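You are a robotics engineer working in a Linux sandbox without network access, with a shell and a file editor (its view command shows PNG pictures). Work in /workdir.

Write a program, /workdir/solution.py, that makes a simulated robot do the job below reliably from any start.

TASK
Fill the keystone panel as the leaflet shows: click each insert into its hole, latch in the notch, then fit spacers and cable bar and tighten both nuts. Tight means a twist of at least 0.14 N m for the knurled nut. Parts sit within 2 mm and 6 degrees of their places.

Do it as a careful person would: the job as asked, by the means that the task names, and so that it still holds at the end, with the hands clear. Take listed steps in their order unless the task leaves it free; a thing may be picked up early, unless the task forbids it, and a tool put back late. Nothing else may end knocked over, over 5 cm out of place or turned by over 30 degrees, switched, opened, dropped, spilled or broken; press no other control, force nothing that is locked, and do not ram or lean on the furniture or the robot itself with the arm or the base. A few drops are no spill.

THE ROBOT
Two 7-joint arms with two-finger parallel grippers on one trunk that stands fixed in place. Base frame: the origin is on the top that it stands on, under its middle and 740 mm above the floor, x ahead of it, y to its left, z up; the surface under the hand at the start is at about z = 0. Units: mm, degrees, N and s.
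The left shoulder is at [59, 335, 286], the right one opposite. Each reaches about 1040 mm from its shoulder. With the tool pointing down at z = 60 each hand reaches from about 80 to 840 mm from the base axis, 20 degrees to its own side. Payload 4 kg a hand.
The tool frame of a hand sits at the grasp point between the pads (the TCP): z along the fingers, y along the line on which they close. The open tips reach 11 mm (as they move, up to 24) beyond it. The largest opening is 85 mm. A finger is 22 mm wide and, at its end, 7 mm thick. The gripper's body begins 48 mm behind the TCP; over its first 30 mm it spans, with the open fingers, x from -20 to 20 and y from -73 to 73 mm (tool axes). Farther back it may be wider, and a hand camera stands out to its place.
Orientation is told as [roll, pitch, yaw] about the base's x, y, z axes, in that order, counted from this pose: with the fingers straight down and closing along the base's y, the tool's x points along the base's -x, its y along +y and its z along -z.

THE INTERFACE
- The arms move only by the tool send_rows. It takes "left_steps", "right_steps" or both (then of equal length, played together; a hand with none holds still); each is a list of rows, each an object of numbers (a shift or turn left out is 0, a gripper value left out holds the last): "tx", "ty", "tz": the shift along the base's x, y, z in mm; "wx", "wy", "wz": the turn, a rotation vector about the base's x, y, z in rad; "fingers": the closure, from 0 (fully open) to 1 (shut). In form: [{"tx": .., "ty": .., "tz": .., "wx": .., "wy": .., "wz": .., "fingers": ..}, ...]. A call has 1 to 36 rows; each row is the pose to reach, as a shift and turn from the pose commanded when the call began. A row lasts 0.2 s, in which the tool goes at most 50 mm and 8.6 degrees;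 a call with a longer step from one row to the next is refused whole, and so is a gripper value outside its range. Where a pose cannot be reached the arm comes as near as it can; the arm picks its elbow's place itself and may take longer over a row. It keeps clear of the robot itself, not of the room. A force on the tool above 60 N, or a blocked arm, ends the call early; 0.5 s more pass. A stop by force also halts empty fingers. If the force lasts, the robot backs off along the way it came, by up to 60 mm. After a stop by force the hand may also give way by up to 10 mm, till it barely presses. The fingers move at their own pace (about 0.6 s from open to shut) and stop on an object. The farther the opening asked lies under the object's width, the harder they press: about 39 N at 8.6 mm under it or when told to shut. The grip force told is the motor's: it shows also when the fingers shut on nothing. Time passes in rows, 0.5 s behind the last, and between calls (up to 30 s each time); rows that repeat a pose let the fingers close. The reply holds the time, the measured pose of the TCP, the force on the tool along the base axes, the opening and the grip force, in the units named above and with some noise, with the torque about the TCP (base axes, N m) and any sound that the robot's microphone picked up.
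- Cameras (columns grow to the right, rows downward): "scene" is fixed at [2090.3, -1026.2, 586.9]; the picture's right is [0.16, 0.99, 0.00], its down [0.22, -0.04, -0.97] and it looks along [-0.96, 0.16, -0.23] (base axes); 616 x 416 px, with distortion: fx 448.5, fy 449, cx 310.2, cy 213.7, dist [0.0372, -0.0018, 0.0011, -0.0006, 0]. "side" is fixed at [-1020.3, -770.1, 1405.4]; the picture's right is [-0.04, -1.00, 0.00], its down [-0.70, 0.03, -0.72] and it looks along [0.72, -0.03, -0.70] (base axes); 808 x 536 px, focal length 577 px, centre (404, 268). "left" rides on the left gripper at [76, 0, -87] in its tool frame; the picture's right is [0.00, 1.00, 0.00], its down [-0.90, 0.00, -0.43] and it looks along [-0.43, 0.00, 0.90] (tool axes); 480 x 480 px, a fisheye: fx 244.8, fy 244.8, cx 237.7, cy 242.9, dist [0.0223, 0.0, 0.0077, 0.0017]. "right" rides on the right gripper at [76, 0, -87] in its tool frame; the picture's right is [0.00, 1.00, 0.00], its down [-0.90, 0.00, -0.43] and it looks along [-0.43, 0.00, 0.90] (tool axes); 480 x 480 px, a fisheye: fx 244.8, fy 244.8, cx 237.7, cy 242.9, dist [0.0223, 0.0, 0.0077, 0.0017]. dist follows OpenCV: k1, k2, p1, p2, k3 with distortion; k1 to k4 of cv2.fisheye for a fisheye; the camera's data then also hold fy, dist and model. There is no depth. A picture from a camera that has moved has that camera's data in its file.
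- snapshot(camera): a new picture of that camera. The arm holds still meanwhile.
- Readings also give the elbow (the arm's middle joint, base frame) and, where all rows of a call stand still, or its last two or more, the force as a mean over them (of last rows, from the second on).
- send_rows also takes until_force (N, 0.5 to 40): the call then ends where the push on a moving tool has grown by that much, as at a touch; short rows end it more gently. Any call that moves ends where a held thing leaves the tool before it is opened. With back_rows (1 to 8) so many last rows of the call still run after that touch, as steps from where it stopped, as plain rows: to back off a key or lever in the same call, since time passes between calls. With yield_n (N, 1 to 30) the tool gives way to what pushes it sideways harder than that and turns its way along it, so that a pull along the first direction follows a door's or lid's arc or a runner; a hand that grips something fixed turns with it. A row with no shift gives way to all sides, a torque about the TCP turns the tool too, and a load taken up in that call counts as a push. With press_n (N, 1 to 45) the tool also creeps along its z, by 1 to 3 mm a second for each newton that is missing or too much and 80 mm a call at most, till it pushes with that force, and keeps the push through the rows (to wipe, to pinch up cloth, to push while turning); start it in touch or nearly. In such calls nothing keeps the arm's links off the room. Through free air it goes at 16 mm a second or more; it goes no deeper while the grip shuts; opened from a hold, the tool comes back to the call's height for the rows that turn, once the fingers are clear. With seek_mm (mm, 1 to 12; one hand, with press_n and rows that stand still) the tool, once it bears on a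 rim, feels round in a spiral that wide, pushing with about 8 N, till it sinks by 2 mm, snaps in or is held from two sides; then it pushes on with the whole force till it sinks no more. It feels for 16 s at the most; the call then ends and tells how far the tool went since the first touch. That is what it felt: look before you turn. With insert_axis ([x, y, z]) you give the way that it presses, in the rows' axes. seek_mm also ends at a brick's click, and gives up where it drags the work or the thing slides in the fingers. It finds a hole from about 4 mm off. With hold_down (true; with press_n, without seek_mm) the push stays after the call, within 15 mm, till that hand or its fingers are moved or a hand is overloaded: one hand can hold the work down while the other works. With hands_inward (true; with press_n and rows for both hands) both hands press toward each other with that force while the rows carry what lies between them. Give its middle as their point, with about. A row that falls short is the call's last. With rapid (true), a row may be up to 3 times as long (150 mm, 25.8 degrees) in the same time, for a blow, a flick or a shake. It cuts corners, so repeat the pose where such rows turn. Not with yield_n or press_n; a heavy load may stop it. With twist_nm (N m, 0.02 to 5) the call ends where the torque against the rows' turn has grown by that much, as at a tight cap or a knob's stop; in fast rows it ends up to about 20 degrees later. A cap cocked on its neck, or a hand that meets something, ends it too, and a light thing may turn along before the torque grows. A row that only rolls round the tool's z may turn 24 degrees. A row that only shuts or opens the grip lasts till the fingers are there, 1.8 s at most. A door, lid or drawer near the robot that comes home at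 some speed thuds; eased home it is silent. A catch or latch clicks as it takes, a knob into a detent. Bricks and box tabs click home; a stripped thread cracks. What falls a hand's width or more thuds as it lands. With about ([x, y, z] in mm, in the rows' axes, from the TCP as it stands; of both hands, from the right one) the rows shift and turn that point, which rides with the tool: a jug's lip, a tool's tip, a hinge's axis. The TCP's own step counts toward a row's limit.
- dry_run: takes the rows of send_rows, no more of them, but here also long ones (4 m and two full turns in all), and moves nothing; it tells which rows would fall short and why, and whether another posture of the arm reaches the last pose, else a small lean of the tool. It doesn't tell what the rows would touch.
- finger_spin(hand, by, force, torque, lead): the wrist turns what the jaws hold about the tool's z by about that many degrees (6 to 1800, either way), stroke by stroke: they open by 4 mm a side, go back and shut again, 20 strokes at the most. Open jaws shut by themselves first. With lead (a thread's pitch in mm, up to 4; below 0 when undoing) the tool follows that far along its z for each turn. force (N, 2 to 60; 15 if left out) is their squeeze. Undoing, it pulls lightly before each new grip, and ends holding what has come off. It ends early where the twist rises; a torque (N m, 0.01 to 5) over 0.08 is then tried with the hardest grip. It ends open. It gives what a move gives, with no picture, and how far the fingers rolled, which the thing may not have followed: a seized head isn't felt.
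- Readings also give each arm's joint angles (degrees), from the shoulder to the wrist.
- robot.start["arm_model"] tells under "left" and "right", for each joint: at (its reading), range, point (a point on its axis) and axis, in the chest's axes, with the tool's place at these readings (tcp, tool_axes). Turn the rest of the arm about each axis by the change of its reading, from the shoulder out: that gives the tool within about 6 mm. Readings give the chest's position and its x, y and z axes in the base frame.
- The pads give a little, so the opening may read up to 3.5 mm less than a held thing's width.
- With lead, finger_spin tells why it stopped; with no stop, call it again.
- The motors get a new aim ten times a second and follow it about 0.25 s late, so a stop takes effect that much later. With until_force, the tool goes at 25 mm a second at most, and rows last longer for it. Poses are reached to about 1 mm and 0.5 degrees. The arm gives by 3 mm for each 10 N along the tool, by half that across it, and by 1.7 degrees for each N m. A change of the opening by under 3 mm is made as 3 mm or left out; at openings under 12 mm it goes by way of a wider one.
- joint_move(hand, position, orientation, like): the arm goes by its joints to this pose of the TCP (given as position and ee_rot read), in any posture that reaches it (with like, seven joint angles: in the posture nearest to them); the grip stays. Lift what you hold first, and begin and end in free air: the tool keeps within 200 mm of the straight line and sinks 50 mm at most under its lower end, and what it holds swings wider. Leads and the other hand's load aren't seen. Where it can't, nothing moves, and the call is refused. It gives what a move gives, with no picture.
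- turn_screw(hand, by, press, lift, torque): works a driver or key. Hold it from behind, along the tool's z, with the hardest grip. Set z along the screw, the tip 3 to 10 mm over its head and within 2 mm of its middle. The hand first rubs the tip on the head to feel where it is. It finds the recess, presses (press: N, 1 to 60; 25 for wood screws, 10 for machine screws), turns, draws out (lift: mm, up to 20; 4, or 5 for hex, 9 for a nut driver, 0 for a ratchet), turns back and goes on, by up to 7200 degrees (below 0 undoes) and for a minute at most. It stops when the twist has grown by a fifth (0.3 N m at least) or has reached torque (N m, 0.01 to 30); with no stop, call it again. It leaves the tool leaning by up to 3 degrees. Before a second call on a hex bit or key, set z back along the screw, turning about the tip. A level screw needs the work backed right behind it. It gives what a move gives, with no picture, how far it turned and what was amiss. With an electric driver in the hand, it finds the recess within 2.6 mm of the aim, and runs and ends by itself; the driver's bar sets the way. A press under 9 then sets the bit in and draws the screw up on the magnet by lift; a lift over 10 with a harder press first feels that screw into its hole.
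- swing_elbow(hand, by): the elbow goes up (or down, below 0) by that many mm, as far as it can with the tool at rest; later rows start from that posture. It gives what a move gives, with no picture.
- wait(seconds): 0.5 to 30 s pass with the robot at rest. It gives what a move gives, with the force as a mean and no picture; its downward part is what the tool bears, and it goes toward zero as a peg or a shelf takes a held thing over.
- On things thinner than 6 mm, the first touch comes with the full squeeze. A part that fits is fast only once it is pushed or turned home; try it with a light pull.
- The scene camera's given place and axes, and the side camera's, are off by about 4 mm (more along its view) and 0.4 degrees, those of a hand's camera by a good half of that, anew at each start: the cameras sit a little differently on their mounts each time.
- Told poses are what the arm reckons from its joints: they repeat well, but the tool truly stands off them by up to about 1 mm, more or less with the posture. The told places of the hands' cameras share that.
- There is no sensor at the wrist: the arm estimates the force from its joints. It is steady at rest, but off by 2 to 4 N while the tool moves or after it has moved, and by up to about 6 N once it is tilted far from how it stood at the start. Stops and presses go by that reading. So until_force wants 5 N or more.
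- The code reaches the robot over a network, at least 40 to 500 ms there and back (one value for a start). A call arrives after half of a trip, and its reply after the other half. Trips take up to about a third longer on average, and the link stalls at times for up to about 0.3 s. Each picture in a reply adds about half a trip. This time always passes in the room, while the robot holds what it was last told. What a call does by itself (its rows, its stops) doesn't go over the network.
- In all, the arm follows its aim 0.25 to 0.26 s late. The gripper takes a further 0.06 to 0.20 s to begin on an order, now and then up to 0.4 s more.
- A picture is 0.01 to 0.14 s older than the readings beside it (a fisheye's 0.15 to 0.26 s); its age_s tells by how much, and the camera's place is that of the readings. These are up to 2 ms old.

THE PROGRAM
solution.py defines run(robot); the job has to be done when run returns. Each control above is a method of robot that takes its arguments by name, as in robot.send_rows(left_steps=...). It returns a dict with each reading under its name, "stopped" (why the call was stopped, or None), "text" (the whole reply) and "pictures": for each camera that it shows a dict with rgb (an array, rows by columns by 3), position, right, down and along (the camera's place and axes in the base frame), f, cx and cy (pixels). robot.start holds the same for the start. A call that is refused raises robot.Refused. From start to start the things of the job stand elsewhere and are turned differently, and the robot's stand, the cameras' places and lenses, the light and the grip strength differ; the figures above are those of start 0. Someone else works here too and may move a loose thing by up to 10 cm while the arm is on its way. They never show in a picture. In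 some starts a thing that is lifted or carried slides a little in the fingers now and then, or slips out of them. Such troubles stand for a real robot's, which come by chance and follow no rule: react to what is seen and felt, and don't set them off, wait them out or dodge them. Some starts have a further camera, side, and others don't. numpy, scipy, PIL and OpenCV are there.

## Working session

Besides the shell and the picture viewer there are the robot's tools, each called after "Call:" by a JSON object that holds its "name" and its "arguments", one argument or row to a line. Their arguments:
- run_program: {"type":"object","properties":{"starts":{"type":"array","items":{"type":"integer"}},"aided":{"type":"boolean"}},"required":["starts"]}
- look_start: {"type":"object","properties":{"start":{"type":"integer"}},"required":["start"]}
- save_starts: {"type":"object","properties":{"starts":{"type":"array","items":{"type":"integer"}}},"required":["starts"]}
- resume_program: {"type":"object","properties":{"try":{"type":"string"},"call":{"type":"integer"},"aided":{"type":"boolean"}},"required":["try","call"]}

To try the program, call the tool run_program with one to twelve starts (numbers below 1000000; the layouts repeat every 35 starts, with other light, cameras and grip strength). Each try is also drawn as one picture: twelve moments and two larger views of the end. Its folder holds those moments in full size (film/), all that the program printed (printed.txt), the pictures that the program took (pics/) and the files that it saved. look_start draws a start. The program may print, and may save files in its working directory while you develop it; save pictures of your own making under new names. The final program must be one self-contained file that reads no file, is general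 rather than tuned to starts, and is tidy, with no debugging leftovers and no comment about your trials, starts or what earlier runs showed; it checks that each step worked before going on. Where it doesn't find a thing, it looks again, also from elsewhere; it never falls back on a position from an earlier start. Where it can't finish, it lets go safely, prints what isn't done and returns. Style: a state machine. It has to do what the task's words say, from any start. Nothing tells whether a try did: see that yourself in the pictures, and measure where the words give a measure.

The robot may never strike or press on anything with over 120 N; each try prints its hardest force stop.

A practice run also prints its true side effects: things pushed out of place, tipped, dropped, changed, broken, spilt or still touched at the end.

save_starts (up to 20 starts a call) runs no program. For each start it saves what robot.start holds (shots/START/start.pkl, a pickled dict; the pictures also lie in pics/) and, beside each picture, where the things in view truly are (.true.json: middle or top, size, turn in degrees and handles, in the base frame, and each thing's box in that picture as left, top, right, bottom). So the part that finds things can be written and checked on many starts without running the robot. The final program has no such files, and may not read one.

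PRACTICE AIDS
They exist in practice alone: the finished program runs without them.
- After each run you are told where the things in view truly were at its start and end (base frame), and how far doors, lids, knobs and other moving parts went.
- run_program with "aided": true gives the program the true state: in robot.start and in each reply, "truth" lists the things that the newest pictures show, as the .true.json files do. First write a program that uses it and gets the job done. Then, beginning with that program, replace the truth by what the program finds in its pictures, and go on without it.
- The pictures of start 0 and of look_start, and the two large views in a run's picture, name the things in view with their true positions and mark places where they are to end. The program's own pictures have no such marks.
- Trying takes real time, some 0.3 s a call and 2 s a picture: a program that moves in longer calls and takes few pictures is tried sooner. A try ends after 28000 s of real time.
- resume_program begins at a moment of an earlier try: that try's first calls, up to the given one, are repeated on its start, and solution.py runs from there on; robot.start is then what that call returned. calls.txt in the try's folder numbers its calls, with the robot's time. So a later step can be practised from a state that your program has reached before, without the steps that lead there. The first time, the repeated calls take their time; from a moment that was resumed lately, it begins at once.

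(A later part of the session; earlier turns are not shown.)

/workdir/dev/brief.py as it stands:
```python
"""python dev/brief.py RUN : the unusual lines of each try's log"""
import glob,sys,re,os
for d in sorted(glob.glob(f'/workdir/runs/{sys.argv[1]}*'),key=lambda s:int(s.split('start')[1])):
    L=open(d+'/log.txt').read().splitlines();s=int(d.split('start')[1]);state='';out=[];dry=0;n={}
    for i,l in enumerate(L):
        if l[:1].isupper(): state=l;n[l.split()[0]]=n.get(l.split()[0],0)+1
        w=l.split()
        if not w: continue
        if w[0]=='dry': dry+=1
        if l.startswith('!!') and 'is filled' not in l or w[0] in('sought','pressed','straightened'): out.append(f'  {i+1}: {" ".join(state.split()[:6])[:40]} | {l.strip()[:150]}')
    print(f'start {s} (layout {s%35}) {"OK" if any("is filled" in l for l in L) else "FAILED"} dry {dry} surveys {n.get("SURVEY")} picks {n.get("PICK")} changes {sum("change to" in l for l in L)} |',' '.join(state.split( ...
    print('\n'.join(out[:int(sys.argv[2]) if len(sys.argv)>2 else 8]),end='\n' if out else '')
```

Call:
{"name": "run_program", "arguments": {
  "starts": [14,24,25,30,7,21,5,12,16,28,10,22],
  "aided": true
}}

```text
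start 14: the program ran to its end; ended at 1179 s after 658 calls; force stops 0; side effects: none; picture: runs/019_start14/film.png
truly, at the start (base frame, mm): bar spacer middle [261.0, -466.0, 20.0], turned 107.0 degrees; bar spacer middle [395.0, -517.0, 34.0], turned 134.0 degrees; cable bar middle [322.0, -201.0, 26.0], turned -45.0 degrees; panel jack middle [375.0, -550.0, 9.0], turned -25.0 degrees; panel jack middle [-16.0, -145.0, 9.0], turned 65.0 degrees; panel jack middle [179.0, -146.0, 31.0], turned -33.0 degrees; coax coupler middle [298.0, -265.0, 31.0], turned -50.0 degrees; panel jack middle [179.0, -45.0, 23.0], turned -104.0 degrees; panel jack middle [348.0, -510.0, 9.0], turned 165.0 degrees; panel jack middle [124.0, -279.0, 9.0], turned 120.0 degrees; blanking insert middle [216.0, -89.0, 23.0], turned -142.0 degrees; knurled nut middle [495.0, -457.0, 8.0], turned -52.0 degrees; knurled nut middle [333.0, -299.0, 22.0], turned 160.0 degrees; keystone panel leaflet middle [412.0, -79.0, 133.0], turned -44.0 degrees; panel work board middle [270.0, -253.0, 14.0], turned -45.0 degrees
truly, at the end (base frame, mm): bar spacer middle [261.0, -466.0, 20.0], turned 107.0 degrees; bar spacer middle [395.0, -517.0, 34.0], turned 134.0 degrees; cable bar middle [323.0, -201.0, 26.0], turned -45.0 degrees; panel jack middle [167.0, -237.0, 32.0], turned -45.0 degrees; panel jack middle [184.0, -254.0, 32.0], turned -45.0 degrees; panel jack middle [201.0, -271.0, 32.0], turned -45.0 degrees; coax coupler middle [218.0, -288.0, 32.0], turned -45.0 degrees; panel jack middle [283.0, -242.0, 23.0], turned -152.0 degrees; panel jack middle [348.0, -510.0, 9.0], turned 165.0 degrees; panel jack middle [365.0, -357.0, 23.0], turned -152.0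 degrees; blanking insert middle [216.0, -89.0, 23.0], turned -142.0 degrees; knurled nut middle [495.0, -457.0, 8.0], turned -52.0 degrees; knurled nut middle [333.0, -299.0, 22.0], turned 160.0 degrees; keystone panel leaflet middle [412.0, -79.0, 133.0], turned -44.0 degrees; panel work board middle [270.0, -253.0, 14.0], turned -45.0 degrees; keystone panel middle [226.0, -297.0, 41.0], turned -45.0 degrees
truly, parts that move: brown shipping carton back bottom flap turns from 90 (shut) to 0 (open) degrees: 0 at the start, 0 to 0 on the way, 0 at the end; brown shipping carton left bottom flap turns from 90 (shut) to 0 (open) degrees: 0 at the start, 0 to 0 on the way, 0 at the end; brown shipping carton back wall turns from 90 (shut) to 0 (open) degrees: 178 at the start, 178 to 178 on the way, 178 at the end; brown shipping carton front bottom flap turns from 90 (shut) to 0 (open) degrees: 0 at the start, 0 to 0 on the way, 0 at the end; brown shipping carton right bottom flap turns from 90 (shut) to 0 (open) degrees: -0 at the start, -0 to -0 on the way, -0 at the end
LOCATE: row 1 steps farther than a row can; nothing moved
PLAN: the right arm has no clear way
PLAN: the left arm has no clear way
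SURVEY: the left arm has no clear way
SURVEY: the left arm has no clear way
SURVEY: the left arm has no clear way
SURVEY: the left arm has no clear way
SURVEY: the left arm has no clear way
SURVEY: the left arm has no clear way
SURVEY: the left arm has no clear way
SURVEY: the left arm has no clear way
SURVEY: the left arm has no clear way
SURVEY: the left arm has no clear way
SURVEY: the left arm has no clear way
SURVEY: the left arm has no clear way
SURVEY: the left arm has no clear way
SURVEY: the left arm has no clear way
SURVEY: the left arm has no clear way
SURVEY: the left arm has no clear way
SURVEY: the left arm has no clear way
SURVEY: the left arm has no clear way
PLAN: the left arm has no clear way
SURVEY: the left arm has no clear way
SURVEY: the left arm has no clear way
SURVEY: the left arm has no clear way
SURVEY: the left arm has no clear way
SURVEY: the left arm has no clear way
SURVEY: the left arm has no clear way
SURVEY: the left arm has no clear way
SURVEY: the left arm has no clear way
SURVEY: the left arm has no clear way
SURVEY: the left arm has no clear way
SURVEY: the left arm has no clear way
SURVEY: the left arm has no clear way
SURVEY: the left arm has no clear way
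SURVEY: the left arm has no clear way
SURVEY: the left arm has no clear way
SURVEY: the left arm has no clear way
SURVEY: the left arm has no clear way
SURVEY: the left arm has no clear way
SURVEY: the left arm has no clear way
Not done: orange jack, red jack, purple jack, blanking insert, spacer, spacer, cable bar, nut, nut
calls 658 pics 133 t 1177.3 cpu 117

start 24: the program ran to its end; ended at 1249 s after 972 calls; force stops 0; side effects: none; picture: runs/019_start24/film.png
truly, at the start (base frame, mm): bar spacer middle [376.0, -570.0, 20.0], turned 57.0 degrees; bar spacer middle [433.0, -399.0, 34.0], turned -164.0 degrees; cable bar middle [393.0, -271.0, 26.0], turned -45.0 degrees; panel jack middle [513.0, -559.0, 23.0], turned -63.0 degrees; panel jack middle [250.0, -217.0, 31.0], turned -33.0 degrees; coax coupler middle [369.0, -335.0, 31.0], turned -50.0 degrees; panel jack middle [228.0, -118.0, 23.0], turned 159.0 degrees; panel jack middle [139.0, -213.0, 23.0], turned -71.0 degrees; panel jack middle [213.0, -176.0, 23.0], turned -176.0 degrees; blanking insert middle [312.0, -293.0, 23.0], turned 56.0 degrees; knurled nut middle [554.0, -601.0, 8.0], turned -103.0 degrees; knurled nut middle [557.0, -462.0, 22.0], turned -87.0 degrees; keystone panel leaflet middle [493.0, -149.0, 133.0], turned -50.0 degrees; keystone panel middle [297.0, -368.0, 41.0], turned -45.0 degrees; panel work board middle [341.0, -324.0, 14.0], turned -45.0 degrees; label feeder middle [586.0, -641.0, -133.0], turned -45.0 degrees
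truly, at the end (base frame, mm): bar spacer middle [377.0, -446.0, 36.0], turned 72.0 degrees; bar spacer middle [217.0, -289.0, 36.0], turned -164.0 degrees; cable bar middle [393.0, -272.0, 26.0], turned -45.0 degrees; panel jack middle [237.0, -309.0, 32.0], turned -45.0 degrees; panel jack middle [254.0, -325.0, 32.0], turned -45.0 degrees; panel jack middle [271.0, -342.0, 32.0], turned -45.0 degrees; coax coupler middle [288.0, -359.0, 32.0], turned -45.0 degrees; panel jack middle [305.0, -376.0, 32.0], turned -45.0 degrees; panel jack middle [323.0, -393.0, 32.0], turned -44.0 degrees; panel jack middle [339.0, -410.0, 32.0], turned -45.0 degrees; blanking insert middle [356.0, -427.0, 26.0], turned -44.0 degrees; knurled nut middle [554.0, -601.0, 8.0], turned -103.0 degrees; knurled nut middle [557.0, -462.0, 22.0], turned -87.0 degrees
truly, parts that move: brown shipping carton back bottom flap turns from 90 (shut) to 0 (open) degrees: 0 at the start, 0 to 0 on the way, 0 at the end; brown shipping carton left wall turns from 90 (shut) to 0 (open) degrees: 2 at the start, 2 to 2 on the way, 2 at the end; brown shipping carton back wall turns from 90 (shut) to 0 (open) degrees: 178 at the start, 178 to 178 on the way, 178 at the end; brown shipping carton front bottom flap turns from 90 (shut) to 0 (open) degrees: 0 at the start, 0 to 0 on the way, 0 at the end; brown shipping carton left bottom flap turns from 90 (shut) to 0 (open) degrees: 0 at the start, 0 to 0 on the way, 0 at the end; brown shipping carton right bottom flap turns from 90 (shut) to 0 (open) degrees: -0 at the start, -0 to -0 on the way, -0 at the end
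PLAN: the right arm has no clear way
ALIGN: the right arm was stopped: stopped in row 4 (right hand): the held thing left the tool; the commanded pose is now the measured one
PICK: the red jack has moved
There is no way to take the cable bar for now.
There is no way to take the cable bar for now.
There is no way to take the cable bar for now.
Not done: cable bar, nut, nut
calls 972 pics 213 t 1249.0 cpu 82

start 25: the program ran to its end; ended at 1157 s after 793 calls; force stops 0; side effects: none; picture: runs/019_start25/film.png
truly, at the start (base frame, mm): bar spacer middle [400.0, -367.0, 34.0], turned -152.0 degrees; bar spacer middle [519.0, -523.0, 34.0], turned 133.0 degrees; cable bar middle [393.0, -272.0, 26.0], turned -45.0 degrees; panel jack middle [575.0, -440.0, 23.0], turned -36.0 degrees; panel jack middle [158.0, -111.0, 23.0], turned 21.0 degrees; panel jack middle [250.0, -217.0, 31.0], turned -33.0 degrees; coax coupler middle [369.0, -335.0, 31.0], turned -50.0 degrees; panel jack middle [150.0, -302.0, 17.0], turned -131.0 degrees; panel jack middle [544.0, -576.0, 10.0], turned -54.0 degrees; panel jack middle [54.0, -143.0, 9.0], turned 179.0 degrees; blanking insert middle [307.0, -296.0, 23.0], turned -61.0 degrees; knurled nut middle [523.0, -443.0, 22.0], turned 47.0 degrees; knurled nut middle [293.0, -518.0, 8.0], turned -66.0 degrees; keystone panel leaflet middle [488.0, -177.0, 133.0], turned -45.0 degrees; keystone panel middle [297.0, -368.0, 41.0], turned -45.0 degrees; panel work board middle [341.0, -324.0, 14.0], turned -45.0 degrees
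truly, at the end (base frame, mm): bar spacer middle [400.0, -367.0, 34.0], turned -152.0 degrees; bar spacer middle [519.0, -523.0, 34.0], turned 133.0 degrees; cable bar middle [393.0, -272.0, 26.0], turned -45.0 degrees; panel jack middle [237.0, -309.0, 32.0], turned -45.0 degrees; panel jack middle [254.0, -326.0, 32.0], turned -45.0 degrees; panel jack middle [271.0, -343.0, 32.0], turned -45.0 degrees; coax coupler middle [288.0, -359.0, 32.0], turned -45.0 degrees; panel jack middle [305.0, -376.0, 32.0], turned -45.0 degrees; panel jack middle [544.0, -576.0, 10.0], turned -54.0 degrees; panel jack middle [339.0, -410.0, 32.0], turned -45.0 degrees; blanking insert middle [356.0, -427.0, 26.0], turned -45.0 degrees; knurled nut middle [523.0, -443.0, 22.0], turned 47.0 degrees; knurled nut middle [293.0, -518.0, 8.0], turned -66.0 degrees; keystone panel middle [297.0, -368.0, 41.0], turned -45.0 degrees; panel work board middle [341.0, -324.0, 14.0], turned -45.0 degrees; keystone panel leaflet middle [488.0, -177.0, 133.0], turned -45.0 degrees
SET_DOWN: the right arm was stopped: stopped in row 16 (right hand): the held thing left the tool; the commanded pose is now the measured one
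SET_DOWN: the right arm was stopped: stopped in row 6 (right hand): the held thing left the tool; the commanded pose is now the measured one
SET_DOWN: the right arm was stopped: stopped in row 19 (right hand): the held thing left the tool; the commanded pose is now the measured one
PLAN: the left arm has no clear way
SURVEY: the left arm has no clear way
SURVEY: the left arm has no clear way
SURVEY: the left arm has no clear way
SURVEY: the left arm has no clear way
SURVEY: the left arm has no clear way
SURVEY: the left arm has no clear way
SURVEY: the left arm has no clear way
SURVEY: the left arm has no clear way
SURVEY: the left arm has no clear way
SURVEY: the left arm has no clear way
SURVEY: the left arm has no clear way
SURVEY: the left arm has no clear way
SURVEY: the left arm has no clear way
SURVEY: the left arm has no clear way
SURVEY: row 1 steps farther than a row can; nothing moved
Not done: red jack, spacer, spacer, cable bar, nut, nut
calls 793 pics 174 t 1156.5 cpu 89

start 30: the program ran to its end; ended at 1065 s after 843 calls; force stops 0; side effects: none; picture: runs/019_start30/film.png
truly, at the start (base frame, mm): bar spacer middle [586.0, -395.0, 34.0], turned 102.0 degrees; bar spacer middle [350.0, -486.0, 20.0], turned -135.0 degrees; cable bar middle [393.0, -201.0, 26.0], turned -45.0 degrees; panel jack middle [308.0, -381.0, 9.0], turned -48.0 degrees; panel jack middle [42.0, -142.0, 9.0], turned -112.0 degrees; panel jack middle [250.0, -146.0, 31.0], turned -33.0 degrees; coax coupler middle [369.0, -265.0, 31.0], turned -50.0 degrees; panel jack middle [90.0, -186.0, 9.0], turned -82.0 degrees; panel jack middle [399.0, -509.0, 9.0], turned 166.0 degrees; panel jack middle [78.0, -81.0, 17.0], turned 75.0 degrees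; blanking insert middle [154.0, -91.0, 23.0], turned -85.0 degrees; knurled nut middle [418.0, -455.0, 22.0], turned -141.0 degrees; knurled nut middle [317.0, -464.0, 8.0], turned -6.0 degrees; keystone panel leaflet middle [501.0, -101.0, 133.0], turned -43.0 degrees; keystone panel middle [297.0, -297.0, 41.0], turned -45.0 degrees; panel work board middle [341.0, -253.0, 14.0], turned -45.0 degrees
truly, at the end (base frame, mm): bar spacer middle [586.0, -395.0, 34.0], turned 102.0 degrees; bar spacer middle [218.0, -219.0, 36.0], turned -88.0 degrees; cable bar middle [393.0, -201.0, 26.0], turned -45.0 degrees; panel jack middle [238.0, -238.0, 32.0], turned -46.0 degrees; panel jack middle [255.0, -255.0, 32.0], turned -45.0 degrees; panel jack middle [272.0, -272.0, 32.0], turned -45.0 degrees; panel jack middle [306.0, -306.0, 32.0], turned -45.0 degrees; panel jack middle [322.0, -323.0, 32.0], turned -45.0 degrees; panel jack middle [339.0, -340.0, 32.0], turned -45.0 degrees; blanking insert middle [356.0, -357.0, 26.0], turned -45.0 degrees; knurled nut middle [418.0, -455.0, 22.0], turned -141.0 degrees; knurled nut middle [317.0, -464.0, 8.0], turned -6.0 degrees; panel work board middle [341.0, -253.0, 14.0], turned -45.0 degrees; keystone panel leaflet middle [501.0, -101.0, 133.0], turned -43.0 degrees; keystone panel middle [297.0, -298.0, 41.0], turned -45.0 degrees; order board middle [71.0, -28.0, -178.0], turned -45.0 degrees
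truly, parts that move: brown shipping carton front bottom flap turns from 90 (shut) to 0 (open) degrees: 0 at the start, 0 to 0 on the way, 0 at the end
PLAN: the left arm has no clear way
SURVEY: the left arm has no clear way
SURVEY: the left arm has no clear way
SURVEY: the left arm has no clear way
SURVEY: the left arm has no clear way
SURVEY: the left arm has no clear way
SURVEY: the left arm has no clear way
SURVEY: the left arm has no clear way
SURVEY: the left arm has no clear way
SURVEY: the left arm has no clear way
SURVEY: the left arm has no clear way
SURVEY: the left arm has no clear way
SURVEY: the left arm has no clear way
SURVEY: the left arm has no clear way
SURVEY: the left arm has no clear way
SURVEY: the left arm has no clear way
SURVEY: the left arm has no clear way
SURVEY: the left arm has no clear way
SURVEY: the left arm has no clear way
SURVEY: the left arm has no clear way
SURVEY: the left arm has no clear way
SURVEY: the left arm has no clear way
SURVEY: the left arm has no clear way
SURVEY: the left arm has no clear way
SURVEY: the left arm has no clear way
SURVEY: the left arm has no clear way
SURVEY: the left arm has no clear way
SURVEY: the left arm has no clear way
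SURVEY: the left arm has no clear way
SURVEY: the left arm has no clear way
SURVEY: the left arm has no clear way
SURVEY: the left arm has no clear way
Not done: spacer, cable bar, nut, nut
calls 843 pics 159 t 1064.6 cpu 58

start 7: the program ran to its end; ended at 1330 s after 820 calls; force stops 0; side effects: none; picture: runs/019_start7/film.png
truly, at the start (base frame, mm): bar spacer middle [449.0, -10.0, 34.0], turned -110.0 degrees; bar spacer middle [719.0, -13.0, 20.0], turned 96.0 degrees; cable bar middle [370.0, 36.0, 26.0], turned 0.0 degrees; panel jack middle [213.0, -162.0, 9.0], turned 135.0 degrees; panel jack middle [124.0, 47.0, 23.0], turned 130.0 degrees; panel jack middle [230.0, -26.0, 31.0], turned 12.0 degrees; coax coupler middle [398.0, -26.0, 31.0], turned -5.0 degrees; panel jack middle [438.0, -173.0, 9.0], turned -28.0 degrees; panel jack middle [197.0, 24.0, 23.0], turned -169.0 degrees; panel jack middle [484.0, -16.0, 23.0], turned 0.0 degrees; blanking insert middle [63.0, -12.0, 11.0], turned 150.0 degrees; knurled nut middle [714.0, -75.0, 8.0], turned -70.0 degrees; knurled nut middle [641.0, 5.0, 22.0], turned -153.0 degrees; keystone panel leaflet middle [370.0, 170.0, 133.0], turned 0.0 degrees; keystone panel middle [370.0, -100.0, 41.0], turned 0.0 degrees; panel work board middle [370.0, -38.0, 14.0], turned 0.0 degrees
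truly, at the end (base frame, mm): bar spacer middle [257.0, -99.0, 36.0], turned -88.0 degrees; bar spacer middle [481.0, -101.0, 36.0], turned 89.0 degrees; cable bar middle [369.0, -99.0, 59.0], turned 0.0 degrees; panel jack middle [286.0, -100.0, 32.0], turned 0.0 degrees; panel jack middle [310.0, -100.0, 32.0], turned -1.0 degrees; panel jack middle [334.0, -100.0, 32.0], turned -1.0 degrees; coax coupler middle [358.0, -100.0, 32.0], turned 0.0 degrees; panel jack middle [382.0, -100.0, 32.0], turned -1.0 degrees; panel jack middle [406.0, -101.0, 32.0], turned 0.0 degrees; panel jack middle [430.0, -101.0, 32.0], turned 0.0 degrees; blanking insert middle [454.0, -101.0, 26.0], turned 0.0 degrees; knurled nut middle [482.0, -101.0, 69.0], turned -88.0 degrees; knurled nut middle [258.0, -99.0, 69.0], turned -162.0 degrees; panel work board middle [370.0, -38.0, 14.0], turned 0.0 degrees; keystone panel middle [370.0, -100.0, 41.0], turned 0.0 degrees; keystone panel leaflet middle [370.0, 170.0, 133.0], turned 0.0 degrees
ALIGN: the orange jack slid in the fingers
The panel is filled and both nuts are tight.
calls 820 pics 172 t 1329.9 cpu 56

start 21: the program ran to its end; ended at 1405 s after 822 calls; force stops 0; side effects: none; picture: runs/019_start21/film.png
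truly, at the start (base frame, mm): bar spacer middle [626.0, 26.0, 34.0], turned -9.0 degrees; bar spacer middle [733.0, -183.0, 20.0], turned 16.0 degrees; cable bar middle [470.0, 36.0, 26.0], turned 0.0 degrees; panel jack middle [519.0, -153.0, 9.0], turned 6.0 degrees; panel jack middle [273.0, -192.0, 9.0], turned -158.0 degrees; panel jack middle [330.0, -26.0, 31.0], turned 12.0 degrees; coax coupler middle [498.0, -26.0, 31.0], turned -5.0 degrees; panel jack middle [575.0, -11.0, 23.0], turned -28.0 degrees; panel jack middle [732.0, -1.0, 23.0], turned -115.0 degrees; panel jack middle [206.0, -187.0, 9.0], turned -22.0 degrees; blanking insert middle [200.0, -3.0, 23.0], turned -176.0 degrees; knurled nut middle [813.0, -111.0, 8.0], turned 117.0 degrees; knurled nut middle [690.0, -130.0, 22.0], turned -126.0 degrees; keystone panel leaflet middle [474.0, 189.0, 133.0], turned 4.0 degrees; keystone panel middle [470.0, -100.0, 41.0], turned 0.0 degrees; panel work board middle [470.0, -38.0, 14.0], turned 0.0 degrees
truly, at the end (base frame, mm): bar spacer middle [358.0, -100.0, 36.0], turned -8.0 degrees; bar spacer middle [582.0, -100.0, 36.0], turned 31.0 degrees; cable bar middle [470.0, -99.0, 59.0], turned 0.0 degrees; panel jack middle [386.0, -100.0, 32.0], turned 0.0 degrees; panel jack middle [410.0, -100.0, 32.0], turned 0.0 degrees; panel jack middle [434.0, -100.0, 32.0], turned 0.0 degrees; coax coupler middle [458.0, -100.0, 32.0], turned 0.0 degrees; panel jack middle [482.0, -100.0, 32.0], turned 0.0 degrees; panel jack middle [506.0, -100.0, 32.0], turned 0.0 degrees; panel jack middle [530.0, -100.0, 32.0], turned 0.0 degrees; blanking insert middle [554.0, -100.0, 26.0], turned 0.0 degrees; knurled nut middle [582.0, -100.0, 69.0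], turned 62.0 degrees; knurled nut middle [358.0, -100.0, 69.0], turned -138.0 degrees; keystone panel middle [470.0, -100.0, 41.0], turned 0.0 degrees; panel work board middle [470.0, -38.0, 14.0], turned 0.0 degrees; keystone panel leaflet middle [474.0, 189.0, 133.0], turned 4.0 degrees
LOCATE: the purple jack is not where it was last seen
The panel is filled and both nuts are tight.
calls 822 pics 175 t 1405.3 cpu 52

start 5: the program ran to its end; ended at 1469 s after 829 calls; force stops 0; side effects: none; picture: runs/019_start5/film.png
truly, at the start (base frame, mm): bar spacer middle [741.0, 7.0, 20.0], turned -112.0 degrees; bar spacer middle [695.0, -53.0, 34.0], turned 82.0 degrees; cable bar middle [420.0, 36.0, 26.0], turned 0.0 degrees; panel jack middle [362.0, -199.0, 9.0], turned 11.0 degrees; panel jack middle [245.0, 3.0, 23.0], turned 171.0 degrees; panel jack middle [280.0, -26.0, 31.0], turned 12.0 degrees; coax coupler middle [448.0, -26.0, 31.0], turned -5.0 degrees; panel jack middle [502.0, -168.0, 9.0], turned -35.0 degrees; panel jack middle [683.0, -155.0, 15.0], turned -58.0 degrees; panel jack middle [643.0, 7.0, 23.0], turned -22.0 degrees; blanking insert middle [160.0, -18.0, 23.0], turned 73.0 degrees; knurled nut middle [665.0, 49.0, 22.0], turned 177.0 degrees; knurled nut middle [601.0, -183.0, 8.0], turned -23.0 degrees; keystone panel leaflet middle [401.0, 190.0, 133.0], turned -1.0 degrees; panel work board middle [420.0, -38.0, 14.0], turned 0.0 degrees; keystone panel middle [420.0, -100.0, 41.0], turned 0.0 degrees
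truly, at the end (base frame, mm): bar spacer middle [532.0, -101.0, 36.0], turned -107.0 degrees; bar spacer middle [308.0, -99.0, 36.0], turned 96.0 degrees; cable bar middle [420.0, -100.0, 59.0], turned 0.0 degrees; panel jack middle [336.0, -100.0, 32.0], turned 0.0 degrees; panel jack middle [360.0, -100.0, 32.0], turned 0.0 degrees; panel jack middle [384.0, -100.0, 32.0], turned 0.0 degrees; coax coupler middle [408.0, -101.0, 32.0], turned 0.0 degrees; panel jack middle [432.0, -101.0, 32.0], turned 0.0 degrees; panel jack middle [456.0, -100.0, 32.0], turned 1.0 degrees; panel jack middle [480.0, -101.0, 32.0], turned 0.0 degrees; blanking insert middle [504.0, -101.0, 26.0], turned 0.0 degrees; knurled nut middle [532.0, -101.0, 69.0], turned 143.0 degrees; knurled nut middle [308.0, -100.0, 69.0], turned -19.0 degrees; panel work board middle [420.0, -38.0, 14.0], turned 0.0 degrees; keystone panel middle [420.0, -100.0, 41.0], turned 0.0 degrees; keystone panel leaflet middle [401.0, 190.0, 133.0], turned -1.0 degrees
The panel is filled and both nuts are tight.
calls 829 pics 176 t 1468.7 cpu 49

start 12: the program ran to its end; ended at 1152 s after 960 calls; force stops 0; side effects: none; picture: runs/019_start12/film.png
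truly, at the start (base frame, mm): bar spacer middle [574.0, -151.0, 20.0], turned 127.0 degrees; bar spacer middle [779.0, -63.0, 20.0], turned -127.0 degrees; cable bar middle [470.0, 36.0, 26.0], turned 0.0 degrees; panel jack middle [725.0, -151.0, 17.0], turned -102.0 degrees; panel jack middle [429.0, -156.0, 14.0], turned -77.0 degrees; panel jack middle [330.0, -26.0, 31.0], turned 12.0 degrees; coax coupler middle [498.0, -26.0, 31.0], turned -5.0 degrees; panel jack middle [269.0, -165.0, 10.0], turned 26.0 degrees; panel jack middle [688.0, -166.0, 9.0], turned -85.0 degrees; panel jack middle [146.0, -129.0, 9.0], turned -28.0 degrees; blanking insert middle [375.0, -164.0, 9.0], turned 86.0 degrees; knurled nut middle [685.0, 24.0, 22.0], turned 143.0 degrees; knurled nut middle [571.0, -210.0, 8.0], turned -51.0 degrees; keystone panel leaflet middle [469.0, 197.0, 133.0], turned -2.0 degrees; panel work board middle [470.0, -38.0, 14.0], turned 0.0 degrees; keystone panel middle [470.0, -100.0, 41.0], turned 0.0 degrees
truly, at the end (base frame, mm): bar spacer middle [574.0, -151.0, 20.0], turned 127.0 degrees; bar spacer middle [779.0, -63.0, 20.0], turned -127.0 degrees; cable bar middle [470.0, 36.0, 26.0], turned 0.0 degrees; panel jack middle [386.0, -101.0, 32.0], turned -1.0 degrees; panel jack middle [410.0, -101.0, 32.0], turned 0.0 degrees; panel jack middle [434.0, -101.0, 32.0], turned -1.0 degrees; coax coupler middle [458.0, -101.0, 32.0], turned 0.0 degrees; panel jack middle [482.0, -101.0, 32.0], turned 0.0 degrees; panel jack middle [506.0, -101.0, 32.0], turned 0.0 degrees; panel jack middle [530.0, -100.0, 32.0], turned 0.0 degrees; blanking insert middle [375.0, -164.0, 9.0], turned 86.0 degrees; knurled nut middle [685.0, 24.0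, 22.0], turned 143.0 degrees; knurled nut middle [571.0, -210.0, 8.0], turned -51.0 degrees; panel work board middle [470.0, -38.0, 14.0], turned 0.0 degrees; keystone panel middle [470.0, -100.0, 41.0], turned 0.0 degrees; keystone panel leaflet middle [469.0, 197.0, 133.0], turned -2.0 degrees
PICK: the fingers did not close on the green jack as planned
PICK: the blanking insert has moved
PICK: the blanking insert has moved
PICK: the blanking insert has moved
PICK: the blanking insert has moved
PICK: the blanking insert has moved
PICK: the blanking insert has moved
PICK: the blanking insert has moved
PICK: the blanking insert has moved
PICK: the blanking insert has moved
Not done: blanking insert, spacer, spacer, cable bar, nut, nut
calls 960 pics 246 t 1152.1 cpu 98

start 16: the program ran to its end; ended at 1379 s after 824 calls; force stops 0; side effects: none; picture: runs/019_start16/film.png
truly, at the start (base frame, mm): bar spacer middle [396.0, -6.0, 34.0], turned -133.0 degrees; bar spacer middle [595.0, -193.0, 20.0], turned 77.0 degrees; cable bar middle [470.0, 36.0, 26.0], turned 0.0 degrees; panel jack middle [715.0, -51.0, 23.0], turned -7.0 degrees; panel jack middle [170.0, -158.0, 9.0], turned -149.0 degrees; panel jack middle [330.0, -26.0, 31.0], turned 12.0 degrees; coax coupler middle [498.0, -26.0, 31.0], turned -5.0 degrees; panel jack middle [553.0, -165.0, 9.0], turned -35.0 degrees; panel jack middle [414.0, -50.0, 23.0], turned 150.0 degrees; panel jack middle [274.0, 42.0, 23.0], turned -86.0 degrees; blanking insert middle [423.0, -160.0, 9.0], turned -5.0 degrees; knurled nut middle [652.0, -153.0, 10.0], turned -20.0 degrees; knurled nut middle [787.0, -31.0, 8.0], turned -18.0 degrees; keystone panel leaflet middle [440.0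, 188.0, 133.0], turned -1.0 degrees; panel work board middle [470.0, -38.0, 14.0], turned 0.0 degrees; keystone panel middle [470.0, -100.0, 41.0], turned 0.0 degrees
truly, at the end (base frame, mm): bar spacer middle [358.0, -100.0, 36.0], turned -143.0 degrees; bar spacer middle [582.0, -100.0, 36.0], turned 102.0 degrees; cable bar middle [471.0, -100.0, 59.0], turned 0.0 degrees; panel jack middle [386.0, -100.0, 32.0], turned -1.0 degrees; panel jack middle [410.0, -100.0, 32.0], turned 0.0 degrees; panel jack middle [434.0, -100.0, 32.0], turned 0.0 degrees; coax coupler middle [458.0, -100.0, 32.0], turned 0.0 degrees; panel jack middle [482.0, -100.0, 32.0], turned 0.0 degrees; panel jack middle [506.0, -100.0, 32.0], turned 0.0 degrees; panel jack middle [530.0, -101.0, 32.0], turned 1.0 degrees; blanking insert middle [554.0, -101.0, 26.0], turned 0.0 degrees; knurled nut middle [358.0, -99.0, 69.0], turned 106.0 degrees; knurled nut middle [582.0, -101.0, 69.0], turned 25.0 degrees; panel work board middle [470.0, -38.0, 14.0], turned 0.0 degrees; keystone panel middle [470.0, -100.0, 41.0], turned 0.0 degrees; keystone panel leaflet middle [440.0, 188.0, 133.0], turned -1.0 degrees
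The panel is filled and both nuts are tight.
calls 824 pics 173 t 1378.7 cpu 51

start 28: the program ran to its end; ended at 1475 s after 870 calls; force stops 0; side effects: none; picture: runs/019_start28/film.png
truly, at the start (base frame, mm): bar spacer middle [727.0, -54.0, 20.0], turned -17.0 degrees; bar spacer middle [666.0, -169.0, 6.0], turned -60.0 degrees; cable bar middle [420.0, 36.0, 26.0], turned 0.0 degrees; panel jack middle [613.0, -204.0, 9.0], turned -44.0 degrees; panel jack middle [167.0, -49.0, 23.0], turned 102.0 degrees; panel jack middle [280.0, -26.0, 31.0], turned 12.0 degrees; coax coupler middle [448.0, -26.0, 31.0], turned -5.0 degrees; panel jack middle [374.0, -15.0, 23.0], turned 33.0 degrees; panel jack middle [639.0, -62.0, 23.0], turned 173.0 degrees; panel jack middle [436.0, -158.0, 9.0], turned -96.0 degrees; blanking insert middle [330.0, -50.0, 23.0], turned -15.0 degrees; knurled nut middle [620.0, 47.0, 22.0], turned 55.0 degrees; knurled nut middle [666.0, -190.0, 8.0], turned 95.0 degrees; keystone panel leaflet middle [392.0, 195.0, 133.0], turned -7.0 degrees; keystone panel middle [420.0, -100.0, 41.0], turned 0.0 degrees; panel work board middle [420.0, -38.0, 14.0], turned 0.0 degrees
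truly, at the end (base frame, mm): bar spacer middle [533.0, -101.0, 36.0], turned -17.0 degrees; bar spacer middle [308.0, -99.0, 36.0], turned 173.0 degrees; cable bar middle [421.0, -100.0, 59.0], turned 0.0 degrees; panel jack middle [336.0, -100.0, 32.0], turned 0.0 degrees; panel jack middle [360.0, -100.0, 32.0], turned 0.0 degrees; panel jack middle [384.0, -100.0, 32.0], turned 0.0 degrees; coax coupler middle [408.0, -100.0, 32.0], turned 0.0 degrees; panel jack middle [432.0, -100.0, 32.0], turned 0.0 degrees; panel jack middle [456.0, -100.0, 32.0], turned 0.0 degrees; panel jack middle [480.0, -101.0, 32.0], turned 0.0 degrees; blanking insert middle [504.0, -101.0, 26.0], turned -1.0 degrees; knurled nut middle [308.0, -99.0, 69.0], turned 49.0 degrees; knurled nut middle [532.0, -101.0, 69.0], turned 90.0 degrees; panel work board middle [420.0, -38.0, 14.0], turned 0.0 degrees; keystone panel middle [420.0, -100.0, 41.0], turned 0.0 degrees; keystone panel leaflet middle [392.0, 195.0, 133.0], turned -7.0 degrees
truly, parts that move: brown shipping carton back bottom flap turns from 90 (shut) to 0 (open) degrees: 0 at the start, 0 to 0 on the way, 0 at the end; brown shipping carton left bottom flap turns from 90 (shut) to 0 (open) degrees: 0 at the start, 0 to 0 on the way, 0 at the end; brown shipping carton right bottom flap turns from 90 (shut) to 0 (open) degrees: -0 at the start, -0 to -0 on the way, -0 at the end; brown shipping carton front bottom flap turns from 90 (shut) to 0 (open) degrees: 0 at the start, 0 to 0 on the way, 0 at the end
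The panel is filled and both nuts are tight.
calls 870 pics 178 t 1475.3 cpu 55

start 10: the program ran to its end; ended at 1266 s after 781 calls; force stops 0; side effects: none; picture: runs/019_start10/film.png
truly, at the start (base frame, mm): bar spacer middle [715.0, -168.0, 20.0], turned 151.0 degrees; bar spacer middle [647.0, -192.0, 20.0], turned -7.0 degrees; cable bar middle [470.0, 36.0, 26.0], turned 0.0 degrees; panel jack middle [295.0, 23.0, 23.0], turned -152.0 degrees; panel jack middle [231.0, -184.0, 9.0], turned -73.0 degrees; panel jack middle [330.0, -26.0, 31.0], turned 12.0 degrees; coax coupler middle [498.0, -26.0, 31.0], turned -5.0 degrees; panel jack middle [335.0, -166.0, 9.0], turned 154.0 degrees; panel jack middle [806.0, -42.0, 9.0], turned 39.0 degrees; panel jack middle [225.0, -47.0, 23.0], turned 10.0 degrees; blanking insert middle [183.0, -155.0, 9.0], turned -100.0 degrees; knurled nut middle [798.0, 18.0, 8.0], turned 170.0 degrees; knurled nut middle [646.0, 38.0, 22.0], turned 23.0 degrees; keystone panel leaflet middle [478.0, 182.0, 133.0], turned 2.0 degrees; keystone panel middle [470.0, -100.0, 41.0], turned 0.0 degrees; panel work board middle [470.0, -38.0, 14.0], turned 0.0 degrees
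truly, at the end (base frame, mm): bar spacer middle [582.0, -101.0, 36.0], turned 165.0 degrees; bar spacer middle [358.0, -99.0, 36.0], turned 24.0 degrees; cable bar middle [470.0, -101.0, 59.0], turned -1.0 degrees; panel jack middle [386.0, -100.0, 32.0], turned -1.0 degrees; panel jack middle [410.0, -100.0, 32.0], turned -1.0 degrees; panel jack middle [434.0, -100.0, 32.0], turned 0.0 degrees; coax coupler middle [458.0, -100.0, 32.0], turned -1.0 degrees; panel jack middle [482.0, -100.0, 32.0], turned -1.0 degrees; panel jack middle [506.0, -100.0, 32.0], turned 0.0 degrees; panel jack middle [530.0, -100.0, 32.0], turned 0.0 degrees; blanking insert middle [554.0, -101.0, 26.0], turned 0.0 degrees; knurled nut middle [582.0, -101.0, 69.0], turned -108.0 degrees; knurled nut middle [358.0, -99.0, 69.0], turned 7.0 degrees; keystone panel middle [470.0, -100.0, 41.0], turned 0.0 degrees; panel work board middle [470.0, -38.0, 14.0], turned 0.0 degrees; keystone panel leaflet middle [478.0, 182.0, 133.0], turned 2.0 degrees
truly, parts that move: brown shipping carton front bottom flap turns from 90 (shut) to 0 (open) degrees: 0 at the start, 0 to 0 on the way, 0 at the end
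The panel is filled and both nuts are tight.
calls 781 pics 163 t 1266.3 cpu 44

start 22: the program ran to its end; ended at 1493 s after 944 calls; force stops 0; side effects: none; picture: runs/019_start22/film.png
truly, at the start (base frame, mm): bar spacer middle [594.0, -41.0, 34.0], turned -149.0 degrees; bar spacer middle [690.0, 11.0, 34.0], turned 175.0 degrees; cable bar middle [470.0, 36.0, 26.0], turned 0.0 degrees; panel jack middle [662.0, -155.0, 15.0], turned -100.0 degrees; panel jack middle [243.0, -123.0, 23.0], turned 150.0 degrees; panel jack middle [330.0, -26.0, 31.0], turned 12.0 degrees; coax coupler middle [498.0, -26.0, 31.0], turned -5.0 degrees; panel jack middle [137.0, -95.0, 9.0], turned 24.0 degrees; panel jack middle [716.0, -127.0, 23.0], turned -47.0 degrees; panel jack middle [640.0, -18.0, 23.0], turned 117.0 degrees; blanking insert middle [204.0, -152.0, 9.0], turned 63.0 degrees; knurled nut middle [771.0, 24.0, 9.0], turned 93.0 degrees; knurled nut middle [753.0, -81.0, 22.0], turned 64.0 degrees; keystone panel leaflet middle [454.0, 195.0, 133.0], turned 4.0 degrees; panel work board middle [470.0, -38.0, 14.0], turned 0.0 degrees; keystone panel middle [470.0, -100.0, 41.0], turned 0.0 degrees
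truly, at the end (base frame, mm): bar spacer middle [359.0, -100.0, 36.0], turned -141.0 degrees; bar spacer middle [582.0, -100.0, 36.0], turned 170.0 degrees; cable bar middle [470.0, -101.0, 59.0], turned 0.0 degrees; panel jack middle [386.0, -100.0, 32.0], turned 0.0 degrees; panel jack middle [410.0, -100.0, 32.0], turned 0.0 degrees; panel jack middle [434.0, -100.0, 32.0], turned 0.0 degrees; coax coupler middle [458.0, -100.0, 32.0], turned 0.0 degrees; panel jack middle [482.0, -100.0, 32.0], turned 0.0 degrees; panel jack middle [506.0, -100.0, 32.0], turned 0.0 degrees; panel jack middle [530.0, -100.0, 32.0], turned 0.0 degrees; blanking insert middle [554.0, -101.0, 26.0], turned 1.0 degrees; knurled nut middle [582.0, -100.0, 69.0], turned -85.0 degrees; knurled nut middle [358.0, -100.0, 69.0], turned -21.0 degrees; keystone panel middle [470.0, -100.0, 41.0], turned 0.0 degrees; panel work board middle [470.0, -38.0, 14.0], turned 0.0 degrees; keystone panel leaflet middle [454.0, 195.0, 133.0], turned 4.0 degrees
SET_DOWN: the right arm was stopped: stopped in row 7 (right hand): the held thing left the tool; the commanded pose is now the measured one
The panel is filled and both nuts are tight.
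calls 944 pics 196 t 1492.6 cpu 63
```

```bash
cd /workdir
for s in 14 25 30; do echo == $s; n=$(grep -n 'left arm has no clear way' runs/019_start$s/log.txt | head -1 | cut -d: -f1); sed -n "$((n-7)),$((n+4))p" runs/019_start$s/log.txt | cut -c1-300; done; echo == 24; grep -n -B5 'right arm has no clear way' runs/019_start24/log.txt | cut -c1-300;  grep -n -B7 -m1 'no way to take' runs/019_start24/log.txt | cut -c1-300; echo; grep -n -B4 'steps farther' runs/019_start14/log.txt | cut -c1-250
```

```text
== 14
    grip 33.9 34.0 [-0.1   0.14  0.28]
SET_DOWN purple jack call 209 pic 57 t 393.4 cpu 47 left J[ 85  52  24  83 -56  55 -70]
    set down 1.2 0.2
LOCATE purple jack call 215 pic 57 t 404.1 cpu 47 left J[  72   63   36   56  -60   61 -104]
    sighting [140.2  55.4  23. ] tilt 91 yaw -37 e 0.53 f 1.38 lead 185 err [ 0.7  0.3 -0. ] true tilt 90 yaw -156.0
PLAN purple jack call 225 pic 60 t 418.2 cpu 48 left J[ 89  62  33  52 -25  59 -20]
    change to right right out 1 pick [ 377. -360.   41.  164.  -40.] place [ 391. -357.   42.  300.   51.] w 20 o 34 c 11.3
!! PLAN: the left arm has no clear way
RECOVER purple jack call 225 pic 60 t 418.2 cpu 49 left J[ 89  62  33  52 -25  59 -20]
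SURVEY purple jack call 227 pic 60 t 422.7 cpu 49 left J[ 89  62  33  51 -25  60 -20]
!! SURVEY: the left arm has no clear way
RECOVER purple jack call 227 pic 60 t 422.7 cpu 49 left J[ 89  62  33  51 -25  60 -20]
== 25
CHECK orange jack call 648 pic 147 t 961.7 cpu 79 left J[ 78  63  14  42  -8  64 -25]
    check [11.  -0.4 32.3] tilt 1 yaw -45 e 0.52 f 1.05 lead inf err [-1.2  0.3  0.3] true tilt 0 yaw -45.0 1.1 1.3
CHOOSE orange jack call 654 pic 149 t 967.1 cpu 79 left J[65 59  1 56 -5 51 14]
LOCATE red jack call 654 pic 149 t 967.1 cpu 79 left J[65 59  1 56 -5 51 14]
    sighting [323.1  27.8  10.1] tilt 91 yaw -54 e 0.49 f 1.21 lead 143 err [-0.3 -1.2  0.1] true tilt 90 yaw -54.0
PLAN red jack call 663 pic 152 t 976.2 cpu 80 left J[ 78  72  27  39  -5  31 -30]
    change to right right out 1 pick [ 561. -565.   32.  216.  -40.] place [ 443. -463.   52.  255.   51.] w 17 o 24 c 12.1
!! PLAN: the left arm has no clear way
RECOVER red jack call 663 pic 152 t 976.2 cpu 81 left J[ 78  72  27  39  -5  31 -30]
SURVEY red jack call 665 pic 152 t 980.1 cpu 81 left J[ 78  71  27  39  -5  32 -30]
!! SURVEY: the left arm has no clear way
RECOVER red jack call 665 pic 152 t 980.1 cpu 81 left J[ 78  71  27  39  -5  32 -30]
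== 30
CHECK spacer call 674 pic 144 t 926.4 cpu 52 left J[ 91  49  33  76 -27  63   6]
    check [-111.2   -1.    35.2] tilt 0 yaw -45 e 0.54 f -0.12 lead inf err [-0.7  0.4 -0.8] true tilt 0 yaw -88.0 1.5 0.1
CHOOSE spacer call 680 pic 146 t 929.7 cpu 52 left J[ 97  42  28  98 -26  47  18]
LOCATE spacer call 680 pic 146 t 929.7 cpu 52 left J[ 97  42  28  98 -26  47  18]
    sighting [274.  135.2  34. ] tilt 0 yaw 0 e 0.60 f 1.06 lead 617 err [-0.3 -0.1 -0. ] true tilt 0 yaw 102.0
PLAN spacer call 689 pic 149 t 938.1 cpu 52 left J[ 68  72  44  32 -33  72 -33]
    change to right right out 0 pick [ 589. -395.   61.  180.   -7.] place [ 379. -376.   63.  180.   -7.] w 14 o 26 c 2.9
!! PLAN: the left arm has no clear way
RECOVER spacer call 689 pic 149 t 938.1 cpu 53 left J[ 68  72  44  32 -33  72 -33]
SURVEY spacer call 692 pic 149 t 941.9 cpu 53 left J[ 68  71  44  30 -33  74 -34]
!! SURVEY: the left arm has no clear way
RECOVER spacer call 692 pic 149 t 941.9 cpu 53 left J[ 68  71  44  30 -33  74 -34]
== 24
76-    set down 2.9 0.8
77-LOCATE green jack call 194 pic 45 t 278.6 cpu 23 right J[  86   52   26  104   -9   79 -160]
78-    sighting [-259.8   56.2   30.3] tilt 0 yaw 75 e 0.68 f 1.39 lead 156 err [-0.6  0.2 -0.7] true tilt 0 yaw 75.0
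79-PLAN green jack call 203 pic 48 t 288.4 cpu 24 right J[ 137   37   14  138   22   30 -161]
80-    change to left left out 0 pick [ 153. -143.   59.  255.    0.] place [ 255. -324.   61.  135.    0.] w 20 o 32 c 11.1
81:!! PLAN: the right arm has no clear way
436-CHOOSE spacer call 963 pic 213 t 1235.7 cpu 81 right J[-66  34 -54 129  30  45 -54]
437-LOCATE cable bar call 963 pic 213 t 1235.7 cpu 81 right J[-66  34 -54 129  30  45 -54]
438-PLAN cable bar call 963 pic 213 t 1235.7 cpu 81 right J[-66  34 -54 129  30  45 -54]
439-    change to left left out 0 pick [ 392. -269.   44.  135.    7.] place [ 295. -364.   80.  135.    7.] w 16 o 28 c 10.8
440-LOCATE cable bar call 965 pic 213 t 1238.9 cpu 82 left J[ 92 -32 113  82  29  85 -25]
441-    straightened [-15.3  18.8   0.5  74.5   0.   86.5  -0.1]
442-PLAN cable bar call 968 pic 213 t 1245.8 cpu 82 left J[-15  19   0  74   0  86   0]
443:!! There is no way to take the cable bar for now.

33-    claim coax coupler [-291.   30.   31.] 31 0.11 -0.1
34-    survey 10 [('blu', (284, -74, 9)), ('gre', (-279, -64, 10)), ('yel', (-140, 73, 31)), ('coa', (28, 74, 31)), ('ora', (-211, 145, 23)), ('red', (237, -65, 9)), ('pur', (-85, -60, 9)), ('bla', (-154, 139, 22)), ('spa', (144, -95, 20)), ('spa', (
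35-CHOOSE  call 59 pic 18 t 84.2 cpu 13 right J[  84   20    5  115   -2   44 -138]
36-LOCATE purple jack call 59 pic 18 t 84.2 cpu 13 right J[  84   20    5  115   -2   44 -138]
37:!! LOCATE: row 1 steps farther than a row can; nothing moved
```

```bash
cd /workdir && grep -n -B8 -m1 'has moved' runs/019_start12/log.txt | cut -c1-220; grep -n -B9 -m1 'did not close' runs/019_start12/log.txt | cut -c1-220; grep -n -B7 -m1 'has moved' runs/019_start24/log.txt | cut -c1-220; cat runs/019_start*/log.txt | grep 'last look' | awk '{print $(NF-1), $NF}' | sort -n | head -12 | tr '\n' ';'
```

```text
138-CHECK green jack call 268 pic 62 t 361.7 cpu 36 right J[ 29  31  -6 109   5  40 -38]
139-    check [-60.7  -0.1  33. ] tilt 2 yaw 2 e 0.51 f 1.29 lead inf err [-0.8  0.8  1. ] true tilt 1 yaw 0.0 1.2 2.8
140-CHOOSE green jack call 274 pic 64 t 366.1 cpu 36 right J[ 27  29  -6 120 -13  37 -52]
141-LOCATE blanking insert call 274 pic 64 t 366.1 cpu 36 right J[ 27  29  -6 120 -13  37 -52]
142-    sighting [-94.7 -63.5   9.1] tilt 89 yaw 132 e 0.42 f 0.99 lead 132 err [0.1 0.4 0.1] true tilt 90 yaw 86.0
143-PLAN blanking insert call 283 pic 67 t 374.9 cpu 37 right J[ 24  38 -20 116  24  55  -2]
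144-    move right out 1 pick [ 374. -179.   27.  448.  -45.] place [595. -14.  41. 150.  44.] w 20 o 34 c 4.2
145-PICK blanking insert call 287 pic 67 t 385.0 cpu 38 right J[-29  48 -22 132 -68  30 -12]
146:!! PICK: the blanking insert has moved
67-    check [-84.5  -1.1  32.7] tilt 2 yaw 0 e 0.63 f 1.43 lead inf err [-0.6 -0.2  0.7] true tilt 0 yaw 0.0 1.4 1.8
68-CHOOSE blue jack call 143 pic 34 t 196.2 cpu 18 right J[ 37  30  -6 118   5  45  -2]
69-LOCATE green jack call 143 pic 34 t 196.2 cpu 18 right J[ 37  30  -6 118   5  45  -2]
70-    sighting [-40.8 -55.8  15.5] tilt 74 yaw -78 e 0.55 f 1.38 lead 154 err [-0.   0.1  1.5] true tilt 74 yaw -78.0
71-PLAN green jack call 152 pic 37 t 205.7 cpu 20 right J[ 16  35   5 118 -33  47 -30]
72-    move right out 2 pick [ 435. -164.   37.  124.  -25.] place [430. -21.  46.  90.   2.] w 34 o 43 c 6.7
73-PICK green jack call 155 pic 37 t 211.8 cpu 21 right J[ 13  40   8 105 -34  54 -37]
74-    last look [ 0.24  0.19 -0.06] 1.32 0.41
75-    grip 0.0 34.0 [ 6.35 -2.    5.85]
76:!! PICK: the fingers did not close on the green jack as planned
247-    survey 10 [('red', (164, 34, 22)), ('pur', (-195, 75, 22)), ('bla', (-42, 62, 22)), ('spa', (119, 74, 34)), ('spa', (200, -88, 19)), ('cab', (0, 136, 25)), ('nut', (250, 117, 21)), ('nut', (348, 18, 7))]
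248-CHOOSE red jack call 537 pic 123 t 704.6 cpu 54 right J[  64   12  -17  126    5   43 -129]
249-LOCATE red jack call 537 pic 123 t 704.6 cpu 54 right J[  64   12  -17  126    5   43 -129]
250-    sighting [163.6  34.3  22.8] tilt 91 yaw 120 e 0.64 f 1.43 lead 194 err [-0.2  0.8 -0.2] true tilt 90 yaw 25.0
251-PLAN red jack call 546 pic 126 t 718.7 cpu 55 right J[-25  44 -10  95  15  67   7]
252-    move right out 1 pick [ 442. -469.   41.  116.  -40.] place [ 371. -324.   42.  120.   51.] w 20 o 34 c 6.9
253-PICK red jack call 549 pic 126 t 724.5 cpu 56 right J[-36  55  -3  80 -17  81 -22]
254:!! PICK: the red jack has moved
0.02 0.24;0.15 0.25;0.22 0.5;0.4 0.37;0.45 0.39;0.51 0.53;0.57 0.42;0.6 0.22;0.6 0.4;0.66 0.66;0.75 0.58;0.79 0.42;
```

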